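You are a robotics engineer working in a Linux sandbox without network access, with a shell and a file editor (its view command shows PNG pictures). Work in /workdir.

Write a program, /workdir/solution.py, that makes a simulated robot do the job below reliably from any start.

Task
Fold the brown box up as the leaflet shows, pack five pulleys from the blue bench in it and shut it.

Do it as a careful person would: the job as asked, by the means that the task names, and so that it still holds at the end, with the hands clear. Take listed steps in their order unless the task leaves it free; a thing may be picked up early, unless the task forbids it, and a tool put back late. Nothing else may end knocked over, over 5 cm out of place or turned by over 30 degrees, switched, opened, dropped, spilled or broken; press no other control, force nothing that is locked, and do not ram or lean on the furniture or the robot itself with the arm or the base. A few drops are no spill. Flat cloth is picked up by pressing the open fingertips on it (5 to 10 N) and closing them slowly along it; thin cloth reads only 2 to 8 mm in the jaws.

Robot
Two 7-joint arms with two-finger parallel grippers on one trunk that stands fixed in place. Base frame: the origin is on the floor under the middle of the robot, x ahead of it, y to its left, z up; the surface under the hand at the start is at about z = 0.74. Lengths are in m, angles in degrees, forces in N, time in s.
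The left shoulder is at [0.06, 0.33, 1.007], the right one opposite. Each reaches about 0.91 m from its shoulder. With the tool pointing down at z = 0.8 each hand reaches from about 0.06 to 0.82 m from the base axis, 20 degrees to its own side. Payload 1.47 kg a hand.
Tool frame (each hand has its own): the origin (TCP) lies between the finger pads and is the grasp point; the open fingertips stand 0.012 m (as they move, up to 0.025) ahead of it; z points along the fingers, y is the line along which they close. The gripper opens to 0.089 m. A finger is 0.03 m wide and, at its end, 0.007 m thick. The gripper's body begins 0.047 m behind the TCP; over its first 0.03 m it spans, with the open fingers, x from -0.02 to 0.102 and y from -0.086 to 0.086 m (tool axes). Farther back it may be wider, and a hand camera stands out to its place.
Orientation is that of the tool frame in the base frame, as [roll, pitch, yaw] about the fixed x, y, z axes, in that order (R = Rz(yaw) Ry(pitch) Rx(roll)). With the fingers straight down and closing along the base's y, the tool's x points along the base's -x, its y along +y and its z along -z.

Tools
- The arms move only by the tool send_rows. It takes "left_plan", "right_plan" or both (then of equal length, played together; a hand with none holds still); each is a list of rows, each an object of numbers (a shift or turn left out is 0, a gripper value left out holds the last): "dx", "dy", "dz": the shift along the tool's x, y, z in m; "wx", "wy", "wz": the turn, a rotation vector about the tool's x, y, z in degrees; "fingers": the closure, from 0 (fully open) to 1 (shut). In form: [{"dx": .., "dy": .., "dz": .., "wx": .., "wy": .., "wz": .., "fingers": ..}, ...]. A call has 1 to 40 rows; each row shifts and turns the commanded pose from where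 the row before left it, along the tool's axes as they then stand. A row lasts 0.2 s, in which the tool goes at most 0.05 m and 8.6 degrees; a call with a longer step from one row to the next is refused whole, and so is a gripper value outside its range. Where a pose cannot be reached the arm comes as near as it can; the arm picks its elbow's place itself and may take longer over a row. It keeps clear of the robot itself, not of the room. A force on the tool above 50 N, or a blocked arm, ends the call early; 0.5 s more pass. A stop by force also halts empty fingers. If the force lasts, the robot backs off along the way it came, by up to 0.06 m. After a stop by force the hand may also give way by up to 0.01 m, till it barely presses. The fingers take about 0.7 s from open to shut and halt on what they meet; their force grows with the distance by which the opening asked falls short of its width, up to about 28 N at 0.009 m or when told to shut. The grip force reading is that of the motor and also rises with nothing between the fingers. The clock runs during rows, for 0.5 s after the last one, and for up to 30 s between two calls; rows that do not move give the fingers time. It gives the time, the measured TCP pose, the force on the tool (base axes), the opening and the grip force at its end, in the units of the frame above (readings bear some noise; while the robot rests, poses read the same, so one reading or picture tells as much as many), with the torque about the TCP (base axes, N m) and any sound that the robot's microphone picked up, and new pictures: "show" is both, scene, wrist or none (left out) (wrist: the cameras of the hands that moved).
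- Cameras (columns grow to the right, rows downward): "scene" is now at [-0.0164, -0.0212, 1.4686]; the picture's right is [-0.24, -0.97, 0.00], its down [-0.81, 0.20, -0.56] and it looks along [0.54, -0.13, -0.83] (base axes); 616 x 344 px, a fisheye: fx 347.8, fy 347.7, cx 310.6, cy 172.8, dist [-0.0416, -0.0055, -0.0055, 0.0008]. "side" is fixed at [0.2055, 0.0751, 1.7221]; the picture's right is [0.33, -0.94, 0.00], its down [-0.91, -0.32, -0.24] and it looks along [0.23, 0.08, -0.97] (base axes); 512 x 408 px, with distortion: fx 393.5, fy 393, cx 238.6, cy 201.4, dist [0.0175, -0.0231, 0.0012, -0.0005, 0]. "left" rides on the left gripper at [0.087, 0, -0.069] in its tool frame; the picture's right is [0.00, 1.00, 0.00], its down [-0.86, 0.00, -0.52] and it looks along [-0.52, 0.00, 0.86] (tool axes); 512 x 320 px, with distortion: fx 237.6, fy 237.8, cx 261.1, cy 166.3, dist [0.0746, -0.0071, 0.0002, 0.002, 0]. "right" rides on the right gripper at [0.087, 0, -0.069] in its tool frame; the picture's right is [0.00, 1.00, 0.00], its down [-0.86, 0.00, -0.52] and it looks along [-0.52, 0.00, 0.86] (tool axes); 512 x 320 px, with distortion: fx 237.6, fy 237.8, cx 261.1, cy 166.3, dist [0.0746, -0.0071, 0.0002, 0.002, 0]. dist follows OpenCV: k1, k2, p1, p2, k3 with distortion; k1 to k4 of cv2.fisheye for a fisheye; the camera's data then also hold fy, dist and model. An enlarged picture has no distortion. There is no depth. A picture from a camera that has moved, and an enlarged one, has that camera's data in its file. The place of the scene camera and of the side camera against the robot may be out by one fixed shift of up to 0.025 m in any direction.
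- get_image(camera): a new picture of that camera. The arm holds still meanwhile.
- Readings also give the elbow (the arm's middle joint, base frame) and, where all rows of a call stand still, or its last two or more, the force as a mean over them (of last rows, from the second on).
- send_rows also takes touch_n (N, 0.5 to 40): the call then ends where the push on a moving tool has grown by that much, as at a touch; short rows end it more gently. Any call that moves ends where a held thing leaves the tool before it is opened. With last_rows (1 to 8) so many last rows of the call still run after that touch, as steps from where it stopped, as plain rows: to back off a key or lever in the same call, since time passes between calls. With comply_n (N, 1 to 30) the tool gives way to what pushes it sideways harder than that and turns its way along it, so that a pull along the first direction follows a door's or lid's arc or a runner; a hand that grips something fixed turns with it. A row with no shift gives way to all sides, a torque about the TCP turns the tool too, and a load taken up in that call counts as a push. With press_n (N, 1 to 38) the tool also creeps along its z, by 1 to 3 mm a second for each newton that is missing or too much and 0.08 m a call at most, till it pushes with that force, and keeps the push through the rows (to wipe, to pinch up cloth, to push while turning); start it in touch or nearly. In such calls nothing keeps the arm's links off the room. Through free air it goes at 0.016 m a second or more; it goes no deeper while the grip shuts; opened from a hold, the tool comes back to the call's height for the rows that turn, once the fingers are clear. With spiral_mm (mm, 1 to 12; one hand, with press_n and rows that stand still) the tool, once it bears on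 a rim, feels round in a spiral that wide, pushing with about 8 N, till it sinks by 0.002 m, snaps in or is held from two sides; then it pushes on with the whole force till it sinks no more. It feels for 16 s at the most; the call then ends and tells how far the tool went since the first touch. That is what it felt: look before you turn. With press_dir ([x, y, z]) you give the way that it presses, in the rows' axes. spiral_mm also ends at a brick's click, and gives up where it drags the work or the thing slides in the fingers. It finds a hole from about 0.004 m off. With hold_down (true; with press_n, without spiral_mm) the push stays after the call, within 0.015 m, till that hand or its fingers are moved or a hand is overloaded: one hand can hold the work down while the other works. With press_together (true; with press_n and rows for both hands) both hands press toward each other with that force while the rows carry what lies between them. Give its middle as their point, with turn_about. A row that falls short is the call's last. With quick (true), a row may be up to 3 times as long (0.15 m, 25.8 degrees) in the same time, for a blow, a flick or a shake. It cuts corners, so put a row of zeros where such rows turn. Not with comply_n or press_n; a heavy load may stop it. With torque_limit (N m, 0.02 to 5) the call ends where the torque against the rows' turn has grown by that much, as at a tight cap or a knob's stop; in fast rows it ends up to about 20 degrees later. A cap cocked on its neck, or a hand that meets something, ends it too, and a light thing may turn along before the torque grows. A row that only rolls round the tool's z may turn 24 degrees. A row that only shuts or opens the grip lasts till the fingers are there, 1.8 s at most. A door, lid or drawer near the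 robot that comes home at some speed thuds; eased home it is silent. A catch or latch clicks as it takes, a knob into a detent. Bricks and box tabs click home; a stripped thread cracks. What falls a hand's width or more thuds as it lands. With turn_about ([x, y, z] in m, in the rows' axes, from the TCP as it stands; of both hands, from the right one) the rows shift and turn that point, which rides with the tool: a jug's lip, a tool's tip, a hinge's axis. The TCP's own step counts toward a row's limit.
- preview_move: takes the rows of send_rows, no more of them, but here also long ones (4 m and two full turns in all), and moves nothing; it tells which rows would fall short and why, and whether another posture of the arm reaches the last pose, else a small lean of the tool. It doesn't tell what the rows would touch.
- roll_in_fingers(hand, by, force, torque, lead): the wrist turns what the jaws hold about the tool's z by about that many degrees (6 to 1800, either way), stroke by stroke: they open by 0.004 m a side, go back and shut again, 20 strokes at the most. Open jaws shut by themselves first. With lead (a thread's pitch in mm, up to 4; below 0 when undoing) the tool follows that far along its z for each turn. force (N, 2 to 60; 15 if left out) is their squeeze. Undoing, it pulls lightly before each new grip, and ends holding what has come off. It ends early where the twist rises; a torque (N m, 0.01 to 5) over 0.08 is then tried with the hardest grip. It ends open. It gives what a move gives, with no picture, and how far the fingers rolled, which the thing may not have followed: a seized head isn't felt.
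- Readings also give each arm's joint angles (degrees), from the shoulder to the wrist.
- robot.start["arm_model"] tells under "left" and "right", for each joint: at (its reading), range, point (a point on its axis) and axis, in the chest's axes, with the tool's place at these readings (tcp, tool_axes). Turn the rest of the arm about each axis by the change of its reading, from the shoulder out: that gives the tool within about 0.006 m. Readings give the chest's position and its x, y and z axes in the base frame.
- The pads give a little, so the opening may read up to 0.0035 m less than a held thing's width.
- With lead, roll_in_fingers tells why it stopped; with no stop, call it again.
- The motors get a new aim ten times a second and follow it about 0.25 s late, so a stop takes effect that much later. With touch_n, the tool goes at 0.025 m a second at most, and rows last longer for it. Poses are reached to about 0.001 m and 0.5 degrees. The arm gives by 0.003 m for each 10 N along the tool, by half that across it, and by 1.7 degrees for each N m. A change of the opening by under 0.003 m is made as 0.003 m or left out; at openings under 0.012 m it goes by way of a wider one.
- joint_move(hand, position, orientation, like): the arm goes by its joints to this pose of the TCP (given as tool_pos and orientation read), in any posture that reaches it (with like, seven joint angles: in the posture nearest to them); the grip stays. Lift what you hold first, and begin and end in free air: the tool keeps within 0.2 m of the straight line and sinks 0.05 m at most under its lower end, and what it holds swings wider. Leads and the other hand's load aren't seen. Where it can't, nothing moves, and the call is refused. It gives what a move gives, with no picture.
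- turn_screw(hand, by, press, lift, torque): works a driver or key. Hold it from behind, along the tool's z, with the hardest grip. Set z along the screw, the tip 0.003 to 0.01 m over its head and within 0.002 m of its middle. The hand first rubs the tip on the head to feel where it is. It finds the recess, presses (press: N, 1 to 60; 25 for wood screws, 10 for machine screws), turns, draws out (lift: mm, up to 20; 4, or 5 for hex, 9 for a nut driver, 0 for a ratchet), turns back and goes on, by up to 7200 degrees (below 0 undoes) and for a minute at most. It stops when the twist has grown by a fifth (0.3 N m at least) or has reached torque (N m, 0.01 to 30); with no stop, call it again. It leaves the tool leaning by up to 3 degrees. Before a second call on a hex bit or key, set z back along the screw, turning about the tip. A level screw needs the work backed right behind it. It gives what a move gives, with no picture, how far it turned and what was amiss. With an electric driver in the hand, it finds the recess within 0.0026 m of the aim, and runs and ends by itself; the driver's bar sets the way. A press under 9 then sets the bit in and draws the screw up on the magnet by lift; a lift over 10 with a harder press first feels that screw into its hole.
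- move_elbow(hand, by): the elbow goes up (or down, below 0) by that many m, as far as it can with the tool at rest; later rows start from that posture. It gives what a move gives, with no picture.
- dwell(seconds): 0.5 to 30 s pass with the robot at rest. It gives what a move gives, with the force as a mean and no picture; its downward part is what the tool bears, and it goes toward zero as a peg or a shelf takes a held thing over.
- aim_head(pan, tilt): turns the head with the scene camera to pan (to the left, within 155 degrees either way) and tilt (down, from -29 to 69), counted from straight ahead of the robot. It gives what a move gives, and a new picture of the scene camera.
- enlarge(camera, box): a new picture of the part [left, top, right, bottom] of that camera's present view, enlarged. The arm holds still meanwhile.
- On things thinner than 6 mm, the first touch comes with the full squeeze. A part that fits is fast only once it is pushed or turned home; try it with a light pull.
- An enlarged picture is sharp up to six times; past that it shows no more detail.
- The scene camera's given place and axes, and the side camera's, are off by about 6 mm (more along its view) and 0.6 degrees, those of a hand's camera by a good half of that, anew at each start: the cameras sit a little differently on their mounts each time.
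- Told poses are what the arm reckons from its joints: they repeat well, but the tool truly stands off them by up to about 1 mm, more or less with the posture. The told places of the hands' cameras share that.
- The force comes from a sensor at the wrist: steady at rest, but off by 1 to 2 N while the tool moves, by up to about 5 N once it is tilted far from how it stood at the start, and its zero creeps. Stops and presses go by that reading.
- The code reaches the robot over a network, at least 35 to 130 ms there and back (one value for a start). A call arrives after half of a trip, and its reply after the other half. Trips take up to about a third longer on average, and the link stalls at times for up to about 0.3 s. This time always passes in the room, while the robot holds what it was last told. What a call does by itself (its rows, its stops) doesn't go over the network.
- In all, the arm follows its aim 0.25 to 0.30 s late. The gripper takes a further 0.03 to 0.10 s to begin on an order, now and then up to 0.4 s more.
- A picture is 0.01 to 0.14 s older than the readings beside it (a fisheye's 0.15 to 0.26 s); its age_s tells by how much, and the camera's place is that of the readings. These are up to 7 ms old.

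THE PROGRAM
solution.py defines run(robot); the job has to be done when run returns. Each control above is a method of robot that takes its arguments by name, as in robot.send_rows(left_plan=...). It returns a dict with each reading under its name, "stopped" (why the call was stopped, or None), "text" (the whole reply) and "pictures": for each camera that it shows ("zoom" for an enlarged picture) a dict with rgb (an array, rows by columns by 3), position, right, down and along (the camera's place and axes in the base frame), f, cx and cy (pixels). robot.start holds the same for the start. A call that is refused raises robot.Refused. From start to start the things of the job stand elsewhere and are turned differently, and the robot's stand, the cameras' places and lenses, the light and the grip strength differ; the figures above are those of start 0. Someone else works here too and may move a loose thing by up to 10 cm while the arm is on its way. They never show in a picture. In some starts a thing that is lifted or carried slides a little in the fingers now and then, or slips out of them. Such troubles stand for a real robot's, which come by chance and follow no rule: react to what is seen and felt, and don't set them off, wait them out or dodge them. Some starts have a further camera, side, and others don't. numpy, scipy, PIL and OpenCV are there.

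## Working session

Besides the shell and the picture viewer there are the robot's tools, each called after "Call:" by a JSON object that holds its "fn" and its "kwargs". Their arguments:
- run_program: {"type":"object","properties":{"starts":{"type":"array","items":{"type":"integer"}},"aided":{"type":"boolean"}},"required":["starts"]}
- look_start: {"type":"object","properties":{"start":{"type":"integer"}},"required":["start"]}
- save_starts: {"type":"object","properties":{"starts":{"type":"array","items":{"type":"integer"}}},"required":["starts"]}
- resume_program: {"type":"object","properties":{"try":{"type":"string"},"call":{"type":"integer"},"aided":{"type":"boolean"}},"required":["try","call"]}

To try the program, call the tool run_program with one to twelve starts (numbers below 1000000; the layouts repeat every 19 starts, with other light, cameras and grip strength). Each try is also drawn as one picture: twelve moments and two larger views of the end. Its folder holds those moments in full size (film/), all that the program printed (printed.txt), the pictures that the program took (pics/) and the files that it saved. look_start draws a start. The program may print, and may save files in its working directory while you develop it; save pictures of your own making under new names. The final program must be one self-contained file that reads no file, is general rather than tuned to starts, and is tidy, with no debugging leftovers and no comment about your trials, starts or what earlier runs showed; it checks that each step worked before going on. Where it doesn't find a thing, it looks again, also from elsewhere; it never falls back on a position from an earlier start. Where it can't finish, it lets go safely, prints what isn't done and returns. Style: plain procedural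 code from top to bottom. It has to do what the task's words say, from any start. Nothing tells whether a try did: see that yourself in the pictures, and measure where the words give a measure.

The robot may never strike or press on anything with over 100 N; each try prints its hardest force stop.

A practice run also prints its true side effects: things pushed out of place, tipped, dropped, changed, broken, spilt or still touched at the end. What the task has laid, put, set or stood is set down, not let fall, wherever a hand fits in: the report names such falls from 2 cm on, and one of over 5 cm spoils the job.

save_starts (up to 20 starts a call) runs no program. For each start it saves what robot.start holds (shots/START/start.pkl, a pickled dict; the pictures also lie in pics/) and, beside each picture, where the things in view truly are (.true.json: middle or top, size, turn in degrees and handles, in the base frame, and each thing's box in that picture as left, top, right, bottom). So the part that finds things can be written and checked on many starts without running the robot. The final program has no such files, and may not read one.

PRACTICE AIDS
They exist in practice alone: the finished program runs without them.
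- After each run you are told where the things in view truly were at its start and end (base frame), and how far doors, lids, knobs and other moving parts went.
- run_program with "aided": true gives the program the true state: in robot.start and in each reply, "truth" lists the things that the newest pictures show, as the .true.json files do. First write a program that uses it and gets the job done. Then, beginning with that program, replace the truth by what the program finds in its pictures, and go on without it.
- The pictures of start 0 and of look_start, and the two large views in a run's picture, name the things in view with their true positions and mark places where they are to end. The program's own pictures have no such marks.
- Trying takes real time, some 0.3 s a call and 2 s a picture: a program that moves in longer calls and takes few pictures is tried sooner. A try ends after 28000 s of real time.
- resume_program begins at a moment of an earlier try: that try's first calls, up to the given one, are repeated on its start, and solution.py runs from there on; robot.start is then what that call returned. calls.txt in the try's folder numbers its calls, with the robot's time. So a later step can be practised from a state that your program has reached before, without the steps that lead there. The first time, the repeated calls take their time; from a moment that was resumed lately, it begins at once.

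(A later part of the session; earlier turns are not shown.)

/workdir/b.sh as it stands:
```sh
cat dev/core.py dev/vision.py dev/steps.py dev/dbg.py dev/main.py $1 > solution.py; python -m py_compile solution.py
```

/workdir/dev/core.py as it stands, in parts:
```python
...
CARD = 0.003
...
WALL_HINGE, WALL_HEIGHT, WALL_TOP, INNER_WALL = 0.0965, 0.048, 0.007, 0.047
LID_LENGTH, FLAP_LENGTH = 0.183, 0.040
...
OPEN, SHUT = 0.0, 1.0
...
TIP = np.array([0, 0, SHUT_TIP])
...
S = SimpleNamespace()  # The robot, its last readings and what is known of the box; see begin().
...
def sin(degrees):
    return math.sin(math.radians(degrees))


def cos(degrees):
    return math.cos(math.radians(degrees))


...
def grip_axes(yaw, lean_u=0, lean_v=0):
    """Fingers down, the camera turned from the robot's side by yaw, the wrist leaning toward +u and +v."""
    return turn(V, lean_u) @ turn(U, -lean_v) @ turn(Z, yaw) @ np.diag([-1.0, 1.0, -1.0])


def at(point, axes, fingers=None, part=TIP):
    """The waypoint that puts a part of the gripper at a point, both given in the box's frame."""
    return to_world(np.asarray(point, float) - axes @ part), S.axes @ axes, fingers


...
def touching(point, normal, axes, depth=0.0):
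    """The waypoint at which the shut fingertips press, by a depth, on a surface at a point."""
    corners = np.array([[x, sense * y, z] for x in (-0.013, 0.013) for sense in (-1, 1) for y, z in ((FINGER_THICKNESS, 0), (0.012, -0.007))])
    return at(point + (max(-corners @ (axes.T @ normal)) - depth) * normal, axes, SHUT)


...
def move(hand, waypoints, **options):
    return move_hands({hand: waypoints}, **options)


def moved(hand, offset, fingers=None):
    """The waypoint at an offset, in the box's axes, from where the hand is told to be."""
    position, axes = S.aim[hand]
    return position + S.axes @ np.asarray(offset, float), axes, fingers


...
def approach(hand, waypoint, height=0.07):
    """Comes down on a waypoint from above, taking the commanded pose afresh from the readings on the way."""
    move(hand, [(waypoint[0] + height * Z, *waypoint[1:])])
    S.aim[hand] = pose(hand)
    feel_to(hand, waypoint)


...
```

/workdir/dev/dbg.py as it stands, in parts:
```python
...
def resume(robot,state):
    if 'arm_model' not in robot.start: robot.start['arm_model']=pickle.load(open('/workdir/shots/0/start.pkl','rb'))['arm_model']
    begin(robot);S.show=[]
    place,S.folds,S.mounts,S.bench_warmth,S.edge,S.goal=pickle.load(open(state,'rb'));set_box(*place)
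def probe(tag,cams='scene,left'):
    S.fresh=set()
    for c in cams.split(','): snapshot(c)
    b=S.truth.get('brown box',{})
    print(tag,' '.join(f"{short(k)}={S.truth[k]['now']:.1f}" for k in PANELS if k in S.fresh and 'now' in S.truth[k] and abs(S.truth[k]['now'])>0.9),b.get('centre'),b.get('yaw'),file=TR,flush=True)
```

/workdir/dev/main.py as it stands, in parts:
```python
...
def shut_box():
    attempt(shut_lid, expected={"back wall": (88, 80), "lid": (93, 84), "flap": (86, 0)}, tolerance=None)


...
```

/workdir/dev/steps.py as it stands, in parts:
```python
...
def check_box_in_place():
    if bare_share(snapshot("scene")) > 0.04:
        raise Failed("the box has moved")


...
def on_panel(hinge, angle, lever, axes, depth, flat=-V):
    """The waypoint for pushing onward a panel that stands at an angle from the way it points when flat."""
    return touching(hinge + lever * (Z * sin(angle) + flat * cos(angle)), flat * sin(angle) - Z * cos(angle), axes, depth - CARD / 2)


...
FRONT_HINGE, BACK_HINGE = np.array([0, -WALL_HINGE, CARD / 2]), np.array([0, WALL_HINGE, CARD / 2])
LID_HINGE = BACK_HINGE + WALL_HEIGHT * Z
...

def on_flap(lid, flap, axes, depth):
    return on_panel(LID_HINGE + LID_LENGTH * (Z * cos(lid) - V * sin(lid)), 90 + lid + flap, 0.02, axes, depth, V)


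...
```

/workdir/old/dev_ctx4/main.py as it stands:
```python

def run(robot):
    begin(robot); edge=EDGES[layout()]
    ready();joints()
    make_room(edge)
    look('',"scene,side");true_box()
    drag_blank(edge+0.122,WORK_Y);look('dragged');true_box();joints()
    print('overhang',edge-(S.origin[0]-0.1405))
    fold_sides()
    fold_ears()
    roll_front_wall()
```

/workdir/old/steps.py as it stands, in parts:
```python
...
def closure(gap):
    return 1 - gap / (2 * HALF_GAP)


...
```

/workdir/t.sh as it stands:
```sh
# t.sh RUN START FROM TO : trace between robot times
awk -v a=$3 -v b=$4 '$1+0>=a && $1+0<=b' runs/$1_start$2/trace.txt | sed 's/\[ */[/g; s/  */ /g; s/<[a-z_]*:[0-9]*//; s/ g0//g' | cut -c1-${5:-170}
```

View /workdir/tmp/m.png

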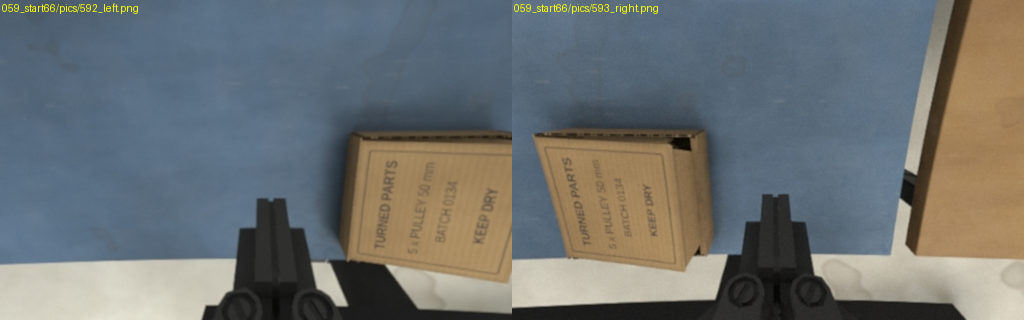

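```bash
cd /workdir
python - <<'E'
p='dev/steps.py';s=open(p).read()
old=s[s.index('def on_flap('):]
new='''def on_corner(lid, flap, depth):
    """The waypoint at which one of the parted fingers bears on the flap, while the other keeps the lid from rising."""
    gap, angle = 0.038, 90 + lid + flap
    hinge = LID_HINGE + LID_LENGTH * (Z * cos(lid) - V * sin(lid))
    point = hinge + 0.019 * (V * cos(angle) + Z * sin(angle)) + (CARD / 2 - depth) * (V * sin(angle) - Z * cos(angle))
    return at(point, grip_axes(180, 0, -25), closure(gap), TIP + [0, gap / 2, 0])


def shut_lid():
    """The left hand swings the lid over, the right tucks the flap in and presses it home; the idle hand backs the box."""
    outside, low, behind = grip_axes(180, 0, -35), grip_axes(180, 0, -50), grip_axes(180, 0, 45)
    front, back = np.array([0, -WALL_HINGE - CARD / 2, 0.025]), np.array([0, WALL_HINGE + CARD / 2, 0.035])
    lid = S.folds["back wall"] + S.folds.get("lid", 0) - 90
    if lid < 55:
        lid = 62
        approach("right", touching(front, -V, low, -0.015))
        check_box_in_place()
        move("right", [touching(front, -V, low)], step=0.005)
        approach("left", at(BACK_HINGE + [0, 0.255, 0.009], behind, SHUT))
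        move("left", [at(BACK_HINGE + [0, 0.222, 0.009], behind)] + [on_panel(BACK_HINGE, a, 0.217, behind, 0, V) for a in np.linspace(8, 90, 14)], step=0.02)
        move("left", [on_panel(LID_HINGE, a, np.interp(a, [96, 135], [0.158, 0.11]), behind, 0, V) for a in np.linspace(96, 90 + lid, 10)], step=0.015)
        move("right", [touching(front, -V, low, -0.03), at([0, -0.17, 0.14], outside)])
        approach("right", on_corner(lid, 64, 0), 0.04)
        move("left", [moved("left", [0, 0.02, 0.03]), touching(back + 0.07 * Z, V, behind, -0.03), touching(back, V, behind, -0.025)])
    else:
        approach("left", touching(back, V, behind, -0.025))
        approach("right", on_corner(lid - 2, 80, -0.008))
    move("left", [touching(back, V, behind, 0.001)], step=0.006)
    tuck = ((63, 80, 0.002), (66, 100, 0.005), (72, 102, 0.005), (77, 102, 0.005), (80, 100, 0.005), (82, 98, 0.004))
    move("right", [on_corner(max(angle, min(lid - 2, 80)), flap, depth) for angle, flap, depth in tuck], step=0.004)
    hold(5)
    move("right", [moved("right", -0.015 * V)], step=0.004)
    move("right", [moved("right", 0.05 * Z), at([0, -0.072, 0.11], outside, SHUT)])
    move("right", [at([0, -0.072, 0.052], outside)], touch_n=6)
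    hold(4)
    move("right", [moved("right", 0.02 * Z)], step=0.004)
    move("left", [moved("left", 0.02 * V)], step=0.004)
    hold(3)
'''
s=s.replace(old,new)
open(p,'w').write(s)
p='dev/main.py';s=open(p).read()
s=s.replace('"lid": (93, 84)','"lid": (93, 87)')
open(p,'w').write(s)
E
cat > dev/m2.py <<'E'

_hold=hold
def hold(t):
    _hold(t);probe('hold','scene,right')
def run(robot):
    resume(robot,'/workdir/runs/059_start66/state_915.pkl')
    shut_box()
E
sh b.sh dev/m2.py; grep -n " 85[12]\.[0-9] s\| 91[45]\.[0-9] s" runs/059_start66/calls.txt | cut -d: -f2; ls runs/059_start66/state_[89]*; for s in 62 69; do grep -B3 -m1 "was broken off" runs/059_start$s/trace.txt | sed 's/\[ */[/g; s/  */ /g; s/ F\[[^]]*\]//g' | cut -c1-130; done
```

```text
467 851.6 s send_rows
468 851.6 s get_image
469 851.7 s get_image
470 851.7 s get_image
493 915.0 s send_rows
494 915.0 s get_image
495 915.1 s get_image
496 915.2 s get_image
runs/059_start66/state_852.pkl
runs/059_start66/state_915.pkl
runs/059_start66/state_960.pkl
runs/059_start66/state_99.pkl
pulleys 6 [[0.406, -0.157], [0.513, -0.051], [0.596, -0.155], [0.632, -0.042], [0.415, -0.062], [0.904, -0.009]] []
pulleys 6 [[0.406, -0.157], [0.513, -0.051], [0.596, -0.155], [0.632, -0.042], [0.415, -0.062], [0.904, -0.009]] []
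20.1 reach_for_pulley:656<carry_pulley:674 l [80.2 217.8 255.4] g0 r [164.1 -263.1 177.4] g75 
clear_the_way was broken off: right hand out of reach, approached as far as the arm can: row 5 (row 5: the arm is stretched; short
754.8 lower_pulley:669<carry_pulley:683 l [7. 399.2 255.7] g0 r [-48.2 47.2 4.3] g49 stopped in row 8 (right hand): the force on t
755.8 carry_pulley:693<pack:1031 l [7. 399.2 255.7] g0 r [-48.2 47.2 4.3] g60 
756.8 lift_hand:215<carry_pulley:694 l [7. 399.2 255.7] g0 r [-48.6 47.1 54.5] g60 
pack was broken off: right hand out of reach, approached as far as the arm can: row 2 (row 2: the arm would meet the other arm; sh
```

```bash
cd /workdir && cat b.sh && wc -l dev/*.py && cat dev/m2.py && cat dev/m1.py && cat dev/main.py && ls runs | tail -20
```

```text
cat dev/core.py dev/vision.py dev/steps.py dev/dbg.py dev/main.py $1 > solution.py; python -m py_compile solution.py
  286 dev/core.py
   73 dev/dbg.py
   25 dev/e1.py
   22 dev/e2.py
   14 dev/e3.py
   38 dev/kin.py
  128 dev/lib0.py
    7 dev/m1.py
    7 dev/m2.py
    5 dev/m3.py
  115 dev/main.py
  488 dev/steps.py
  298 dev/vision.py
 1506 total

_hold=hold
def hold(t):
    _hold(t);probe('hold','scene,right')
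def run(robot):
    resume(robot,'/workdir/runs/059_start66/state_915.pkl')
    shut_box()

_run=run
def run(robot):
    try: _run(robot);print('DONE')
    except Exception as e:
        import traceback
        traceback.print_exc(file=LOG);LOG.flush();print('END',repr(e)[:200])

# ---------------------------------------------------------------- the job

SIDE_NAMES = ("near side", "far side")
CLOSE, ROUGH = np.array([0.005, 0.02, 2.5]), np.array([0.02, 0.025, 6])


def tried(step, *arguments):
    """Does a step; where it goes wrong, lets go of the card. Tells whether it ran to its end."""
    place = box_place()
    try:
        step(*arguments)
        return True
    except (Failed, S.robot.Refused) as reason:
        print(f"{step.__name__} was broken off: {reason}")
        set_box(*place)
        back_off()
        return False


def make_ready(tolerance):
    """Sees to it that no pulley is in the way and that the box lies at its place."""
    for _ in range(8):
        if in_the_way(sort_pulleys()[1]).any():
            tried(clear_the_way)
        elif np.any(np.abs(S.goal - box_place()) > tolerance):
            tried(drag_box)
        else:
            return
        locate({})
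    raise Failed("the box could not be brought to its place")


def attempt(step, *arguments, expected, loose=(), tolerance=ROUGH, done=lambda: True):
    """Does a step and looks at the result until each expected fold (name: angle, least angle) stands."""
    for _ in range(4):
        if tolerance is not None:
            make_ready(tolerance)
        tried(step, *arguments)
        locate({**{name: S.folds[name] for name in loose}, **{name: angle for name, (angle, _) in expected.items()}})
        if done() and all(S.folds[name] >= least for name, (_, least) in expected.items()):
            return
    raise Failed(f"{step.__name__} did not work")


def lay_out():
    """The blank is to lie square, with its near side a little over the bench's edge."""
    def measure_edge():
        S.edge = find_bench_edge(survey[1:])
        S.goal = np.array([S.edge + SIDE_HINGE + SIDE_WIDTH - OVERHANG, BLANK_Y, 0])

    survey = find_blank()
    measure_edge()
    tried(look_for_pulleys)
    make_ready(2 * ROUGH)
    calibrate_cameras()
    measure_edge()


def fold_sides():
    attempt(score_far_side, expected={"far side": (16, 8)}, tolerance=CLOSE)
    attempt(fold_side, -1, expected={"near side": (84, 62), "near front ear": (-12, -90), "near back ear": (-12, -90)},
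            loose=["far side"], tolerance=1.3 * CLOSE)
    attempt(fold_side, 1, expected={"far side": (86, 70), "far front ear": (-10, -90), "far back ear": (-10, -90)}, loose=["near side"])


def fold_ears():
    for step, end in ((fold_back_ear, "back"), (fold_front_ear, "front")):
        for side in (1, -1):
            attempt(step, side, expected={f"{SIDES[side]} {end} ear": (87, 60)}, loose=SIDE_NAMES)


def fold_front_wall():
    attempt(score_front_wall, expected={"front wall": (19, 8)}, loose=SIDE_NAMES)
    S.folds.update({"near side": 89, "far side": 89, "near front ear": 90, "far front ear": 90})
    S.clicks = 0
    attempt(roll_front_wall, expected={"front wall": (90, 80), "wall top": (80, 0), "inner wall": (99, 0)}, done=lambda: S.clicks > 0)
    S.folds.update({"front wall": 90, "wall top": 90, "inner wall": 90})
    attempt(seat_tabs, expected={"front wall": (90, 80)})


def fold_lid():
    S.goal[1] = BOX_Y
    attempt(score_back_wall, expected={"back wall": (18, 10)}, tolerance=np.array([0.02, 0.012, 5]))
    attempt(raise_lid, expected={"back wall": (9, -90), "near wing": (52, 30), "far wing": (52, 30), "flap": (39, 20)}, tolerance=None)
    for side in (1, -1):
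        attempt(crease_wing, side, expected={SIDES[side] + " wing": (95, 89)}, loose=["back wall"], tolerance=None)
    attempt(crease_flap, expected={"flap": (60, 48)}, loose=["back wall", "near wing", "far wing"], tolerance=None)


def pack_pulleys():
    for _ in range(8):
        tried(look_for_pulleys)
        if len(sort_pulleys()[0]) >= PULLEY_COUNT:
            return
        tried(pack)
        locate({})
    raise Failed("not all pulleys could be packed")


def shut_box():
    attempt(shut_lid, expected={"back wall": (88, 80), "lid": (93, 87), "flap": (86, 0)}, tolerance=None)


def run(robot):
    begin(robot)
    stages = (lay_out, fold_sides, fold_ears, fold_front_wall, fold_lid, pack_pulleys, shut_box)
    for index, stage in enumerate(stages):
        try:
            stage()
        except (Failed, robot.Refused) as reason:
            back_off()
            print(f"Stopped: {reason}. Not done: " + ", ".join(rest.__name__.replace("_", " ") for rest in stages[index:]) + ".")
            return
    print("The box is folded, packed and shut.")
057_start42
057_start43
057_start47
057_start50
057_start54
058_start37
058_start42
058_start47
059_start60
059_start61
059_start62
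059_start63
059_start64
059_start65
059_start66
059_start67
059_start68
059_start69
059_start70
059_start71
```

```bash
cd /workdir && cat dev/core.py
```

```text
"""Folds the brown box in the leaflet's order, packs the five pulleys in it and shuts it.

The card springs back to about 0.6 of a fold, so each crease is first started and then folded far past square.
After each step a model of the blank is fitted to the cameras' pictures, and a step that did not work is done again.
"""
import itertools
import math
from contextlib import suppress
from types import SimpleNamespace

import cv2
import numpy as np
from scipy.optimize import least_squares
from scipy.spatial import cKDTree
from scipy.spatial.transform import Rotation

# The blank in its own frame: u away from the robot, v toward the lid, z up from the bench.
BENCH_Z = 0.74
CARD = 0.003
SIDE_HINGE, SIDE_WIDTH = 0.0915, 0.049
FRONT_EAR_HINGE, BACK_EAR_HINGE = -0.0928, 0.0935
WALL_HINGE, WALL_HEIGHT, WALL_TOP, INNER_WALL = 0.0965, 0.048, 0.007, 0.047
LID_LENGTH, FLAP_LENGTH = 0.183, 0.040
WING_HINGE, WING_WIDTH = 0.087, 0.040
LID_END = WALL_HINGE + WALL_HEIGHT + LID_LENGTH
PULLEY_COUNT, PULLEY_RADIUS, PULLEY_HEIGHT = 5, 0.025, 0.018

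# Where the work is done: the blank's overhang at the bench's edge, and the box's y before and after the front wall.
OVERHANG, BLANK_Y, BOX_Y = 0.019, 0.18, 0.11

# The gripper in its tool frame.
OPEN, SHUT = 0.0, 1.0
SHUT_TIP, OPEN_TIP = 0.0243, 0.0115
FINGER_HALF_WIDTH, FINGER_THICKNESS, HALF_GAP = 0.015, 0.0065, 0.0445
TIP = np.array([0, 0, SHUT_TIP])

U, V, Z = np.eye(3)
HANDS = ("left", "right")
CAMERAS = ("scene", *HANDS)
S = SimpleNamespace()  # The robot, its last readings and what is known of the box; see begin().


class Failed(Exception):
    """A step that could not be finished."""


class OutOfReach(Failed):
    """A move that fell short."""


def sin(degrees):
    return math.sin(math.radians(degrees))


def cos(degrees):
    return math.cos(math.radians(degrees))


def turn(axis, degrees):
    return Rotation.from_rotvec(np.asarray(axis, float) * math.radians(degrees)).as_matrix()


def angle_between(a, b):
    return math.degrees(Rotation.from_matrix(a.T @ b).magnitude())


# ---------------------------------------------------------------- readings and frames

def note(reply):
    S.now.update(reply)
    S.clicks += reply["text"].count("click")
    return reply


def pose(hand):
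    return (np.array(S.now[hand + "_tool_pos"]),
            Rotation.from_euler("xyz", S.now[hand + "_orientation"], degrees=True).as_matrix())


def force(hand):
    """The force on the tool in the box's axes."""
    return S.axes.T @ np.array(S.now[hand + "_wrist_force"])


def resync(hand):
    """Takes the commanded pose from the readings, less what the arm gives under its load."""
    position, axes = pose(hand)
    load = axes.T @ np.array(S.now[hand + "_wrist_force"])
    S.aim[hand] = (position - axes @ (np.array([0.00015, 0.00015, 0.0003]) * load), axes)


def set_box(x, y, yaw):
    S.origin, S.yaw, S.axes = np.array([x, y, BENCH_Z]), yaw, turn(Z, yaw)


def box_place():
    return np.array([*S.origin[:2], S.yaw])


def lid_frame(slope):
    """Takes the blank's frame along with the raised lid, so that the lid lies flat in it."""
    hinge = np.array([0, WALL_HINGE, CARD / 2])
    fixed = to_world(hinge)
    S.axes = S.axes @ turn(U, slope)
    S.origin = fixed - S.axes @ hinge


def to_world(point):
    return S.origin + S.axes @ np.asarray(point, float)


def grip_axes(yaw, lean_u=0, lean_v=0):
    """Fingers down, the camera turned from the robot's side by yaw, the wrist leaning toward +u and +v."""
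    return turn(V, lean_u) @ turn(U, -lean_v) @ turn(Z, yaw) @ np.diag([-1.0, 1.0, -1.0])


def at(point, axes, fingers=None, part=TIP):
    """The waypoint that puts a part of the gripper at a point, both given in the box's frame."""
    return to_world(np.asarray(point, float) - axes @ part), S.axes @ axes, fingers


def above(spot, height, axes, fingers=None):
    """The waypoint that puts the grasp point over a spot of the bench, both given in the base frame."""
    return np.array([spot[0], spot[1], BENCH_Z + height]), axes, fingers


def closure(gap):
    return 1 - gap / (2 * HALF_GAP)


def where(hand, part=TIP):
    position, axes = pose(hand)
    return S.axes.T @ (position + axes @ part - S.origin)


def lowest_part(axes):
    """The point of the shut fingertips that meets a level surface first."""
    down = axes.T @ -Z
    corner = np.array([FINGER_HALF_WIDTH - 0.002, FINGER_THICKNESS, 0])
    return TIP + corner * np.sign(np.round(down, 2))


def touching(point, normal, axes, depth=0.0):
    """The waypoint at which the shut fingertips press, by a depth, on a surface at a point."""
    corners = np.array([[x, sense * y, z] for x in (-0.013, 0.013) for sense in (-1, 1) for y, z in ((FINGER_THICKNESS, 0), (0.012, -0.007))])
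    return at(point + (max(-corners @ (axes.T @ normal)) - depth) * normal, axes, SHUT)


# ---------------------------------------------------------------- moving

def rows_through(start, waypoints, counts):
    position, axes = start
    rows = []
    for (goal, goal_axes, fingers), count in zip(waypoints, counts):
        spin = Rotation.from_matrix(axes.T @ goal_axes).as_rotvec() / count
        for _ in range(count):
            values = [*(axes.T @ (goal - position) / count), *np.degrees(spin)]
            rows.append(dict(zip(("dx", "dy", "dz", "wx", "wy", "wz"), map(float, values))))
            if fingers is not None:
                rows[-1]["fingers"] = float(fingers)
            axes = axes @ Rotation.from_rotvec(spin).as_matrix()
        position = goal
    return rows


def move_hands(plans, step=0.045, **options):
    """Moves one hand or both through equally many waypoints; tells whether a touch ended the move."""
    counts = None
    for hand, waypoints in plans.items():
        poses = [S.aim[hand]] + list(waypoints)
        needed = [max(1, math.ceil(max(np.linalg.norm(b[0] - a[0]) / step, angle_between(a[1], b[1]) / 8) - 1e-6))
                  for a, b in zip(poses, poses[1:])]
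        counts = needed if counts is None else np.maximum(counts, needed)
    rows = {hand: rows_through(S.aim[hand], waypoints, counts) for hand, waypoints in plans.items()}
    for first in range(0, sum(counts), 40):
        reply = note(S.robot.send_rows(**{hand + "_plan": r[first:first + 40] for hand, r in rows.items()}, **options))
        short = [line for line in reply["text"].split("\n") if "out of reach" in line]
        if short or reply["stopped"]:
            for hand in plans:
                resync(hand)
            if reply["stopped"] and "touch_n" not in options:
                raise Failed(reply["stopped"])
            if short:
                raise OutOfReach(short[0])
            return True
    for hand, waypoints in plans.items():
        S.aim[hand] = waypoints[-1][:2]
    return False


def move(hand, waypoints, **options):
    return move_hands({hand: waypoints}, **options)


def moved(hand, offset, fingers=None):
    """The waypoint at an offset, in the box's axes, from where the hand is told to be."""
    position, axes = S.aim[hand]
    return position + S.axes @ np.asarray(offset, float), axes, fingers


def feel_to(hand, waypoint):
    """Goes slowly to a waypoint that should lie in free air."""
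    if move(hand, [waypoint], touch_n=7):
        raise Failed("the fingers met something on their way")


def approach(hand, waypoint, height=0.07):
    """Comes down on a waypoint from above, taking the commanded pose afresh from the readings on the way."""
    move(hand, [(waypoint[0] + height * Z, *waypoint[1:])])
    S.aim[hand] = pose(hand)
    feel_to(hand, waypoint)


def lift_hand(hand, height=0.08):
    move(hand, [moved(hand, height * Z)])
    S.aim[hand] = pose(hand)


def swing(hand, pivot, axis, angle, **options):
    """Carries the hand round an axis through a pivot, both given in the box's frame."""
    (position, axes), pivot = S.aim[hand], to_world(pivot)
    turns = [turn(S.axes @ axis, a) for a in np.linspace(0, angle, math.ceil(abs(angle) / 6) + 1)[1:]]
    move(hand, [(pivot + rotation @ (position - pivot), rotation @ axes, None) for rotation in turns], step=0.03, **options)


def hold(seconds):
    note(S.robot.dwell(seconds=seconds))


def press(hand, newtons, rows=6, **options):
    down = S.aim[hand][1].T @ -Z
    reply = note(S.robot.send_rows(**{hand + "_plan": [{}] * rows}, press_n=newtons, press_dir=down.tolist(), **options))
    resync(hand)
    if reply["stopped"]:
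        raise Failed(reply["stopped"])


def unpin(hand):
    """Eases a pressing hand off the way it took up its load, so that the card stays where it is."""
    if hand in S.pins:
        move(hand, [moved(hand, S.pins.pop(hand))], step=0.004)


def forward_kinematics(hand, angles):
    arm = S.arms[hand]
    rotation, shift = np.eye(3), np.zeros(3)
    for angle, zero, point, axis in zip(angles, arm["at"], np.array(arm["point"]), arm["axis"]):
        joint = turn(axis, angle - zero)
        shift = shift + rotation @ (point - joint @ point)
        rotation = rotation @ joint
    return S.chest + shift + rotation @ arm["tcp"], rotation @ np.array(arm["tool_axes"]).T


def posture(hand, position, axes):
    """Joint angles for a pose, with the elbow straight up and the wrist least twisted."""
    def error(free):
        reached, reached_axes = forward_kinematics(hand, np.insert(free, 2, 0))
        return np.r_[reached - position, 0.3 * Rotation.from_matrix(reached_axes @ axes.T).as_rotvec()]

    reach = position - S.chest - S.arms[hand]["point"][0]
    azimuth = math.degrees(math.atan2(reach[1], reach[0])) * (1 if hand == "right" else -1)
    limits = np.delete(S.arms[hand]["range"], 2, axis=0).T
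    fits = [least_squares(error, [azimuth, 0, 110, 0, 70, roll], bounds=limits, max_nfev=30) for roll in (-110, 0, 110)]
    best = min(fits, key=lambda fit: 1e6 * fit.cost + abs(fit.x[3]) / 100)
    return np.insert(best.x, 2, 0)


def travel(hand, waypoint):
    """Goes by the joints to a pose in free air, which also brings the elbow back to its place."""
    position, axes, _ = waypoint
    reply = note(S.robot.joint_move(hand=hand, position=position.tolist(),
                                    orientation=Rotation.from_matrix(axes).as_euler("xyz", degrees=True).tolist(),
                                    like=posture(hand, position, axes).tolist()))
    S.aim[hand] = pose(hand)
    if reply["stopped"]:
        raise Failed(reply["stopped"])


def begin(robot):
    S.robot, S.now = robot, dict(robot.start)
    S.arms, S.chest = robot.start["arm_model"], np.array(robot.start["chest position"])
    S.aim = {hand: pose(hand) for hand in HANDS}
    S.mounts = {camera: np.zeros(6) for camera in CAMERAS}
    S.bench_warmth, S.folds, S.pins, S.clicks = {}, {}, {}, 0
    S.edge, S.goal, S.views = 0.0, None, []
    set_box(0.45, BLANK_Y, 0)
```

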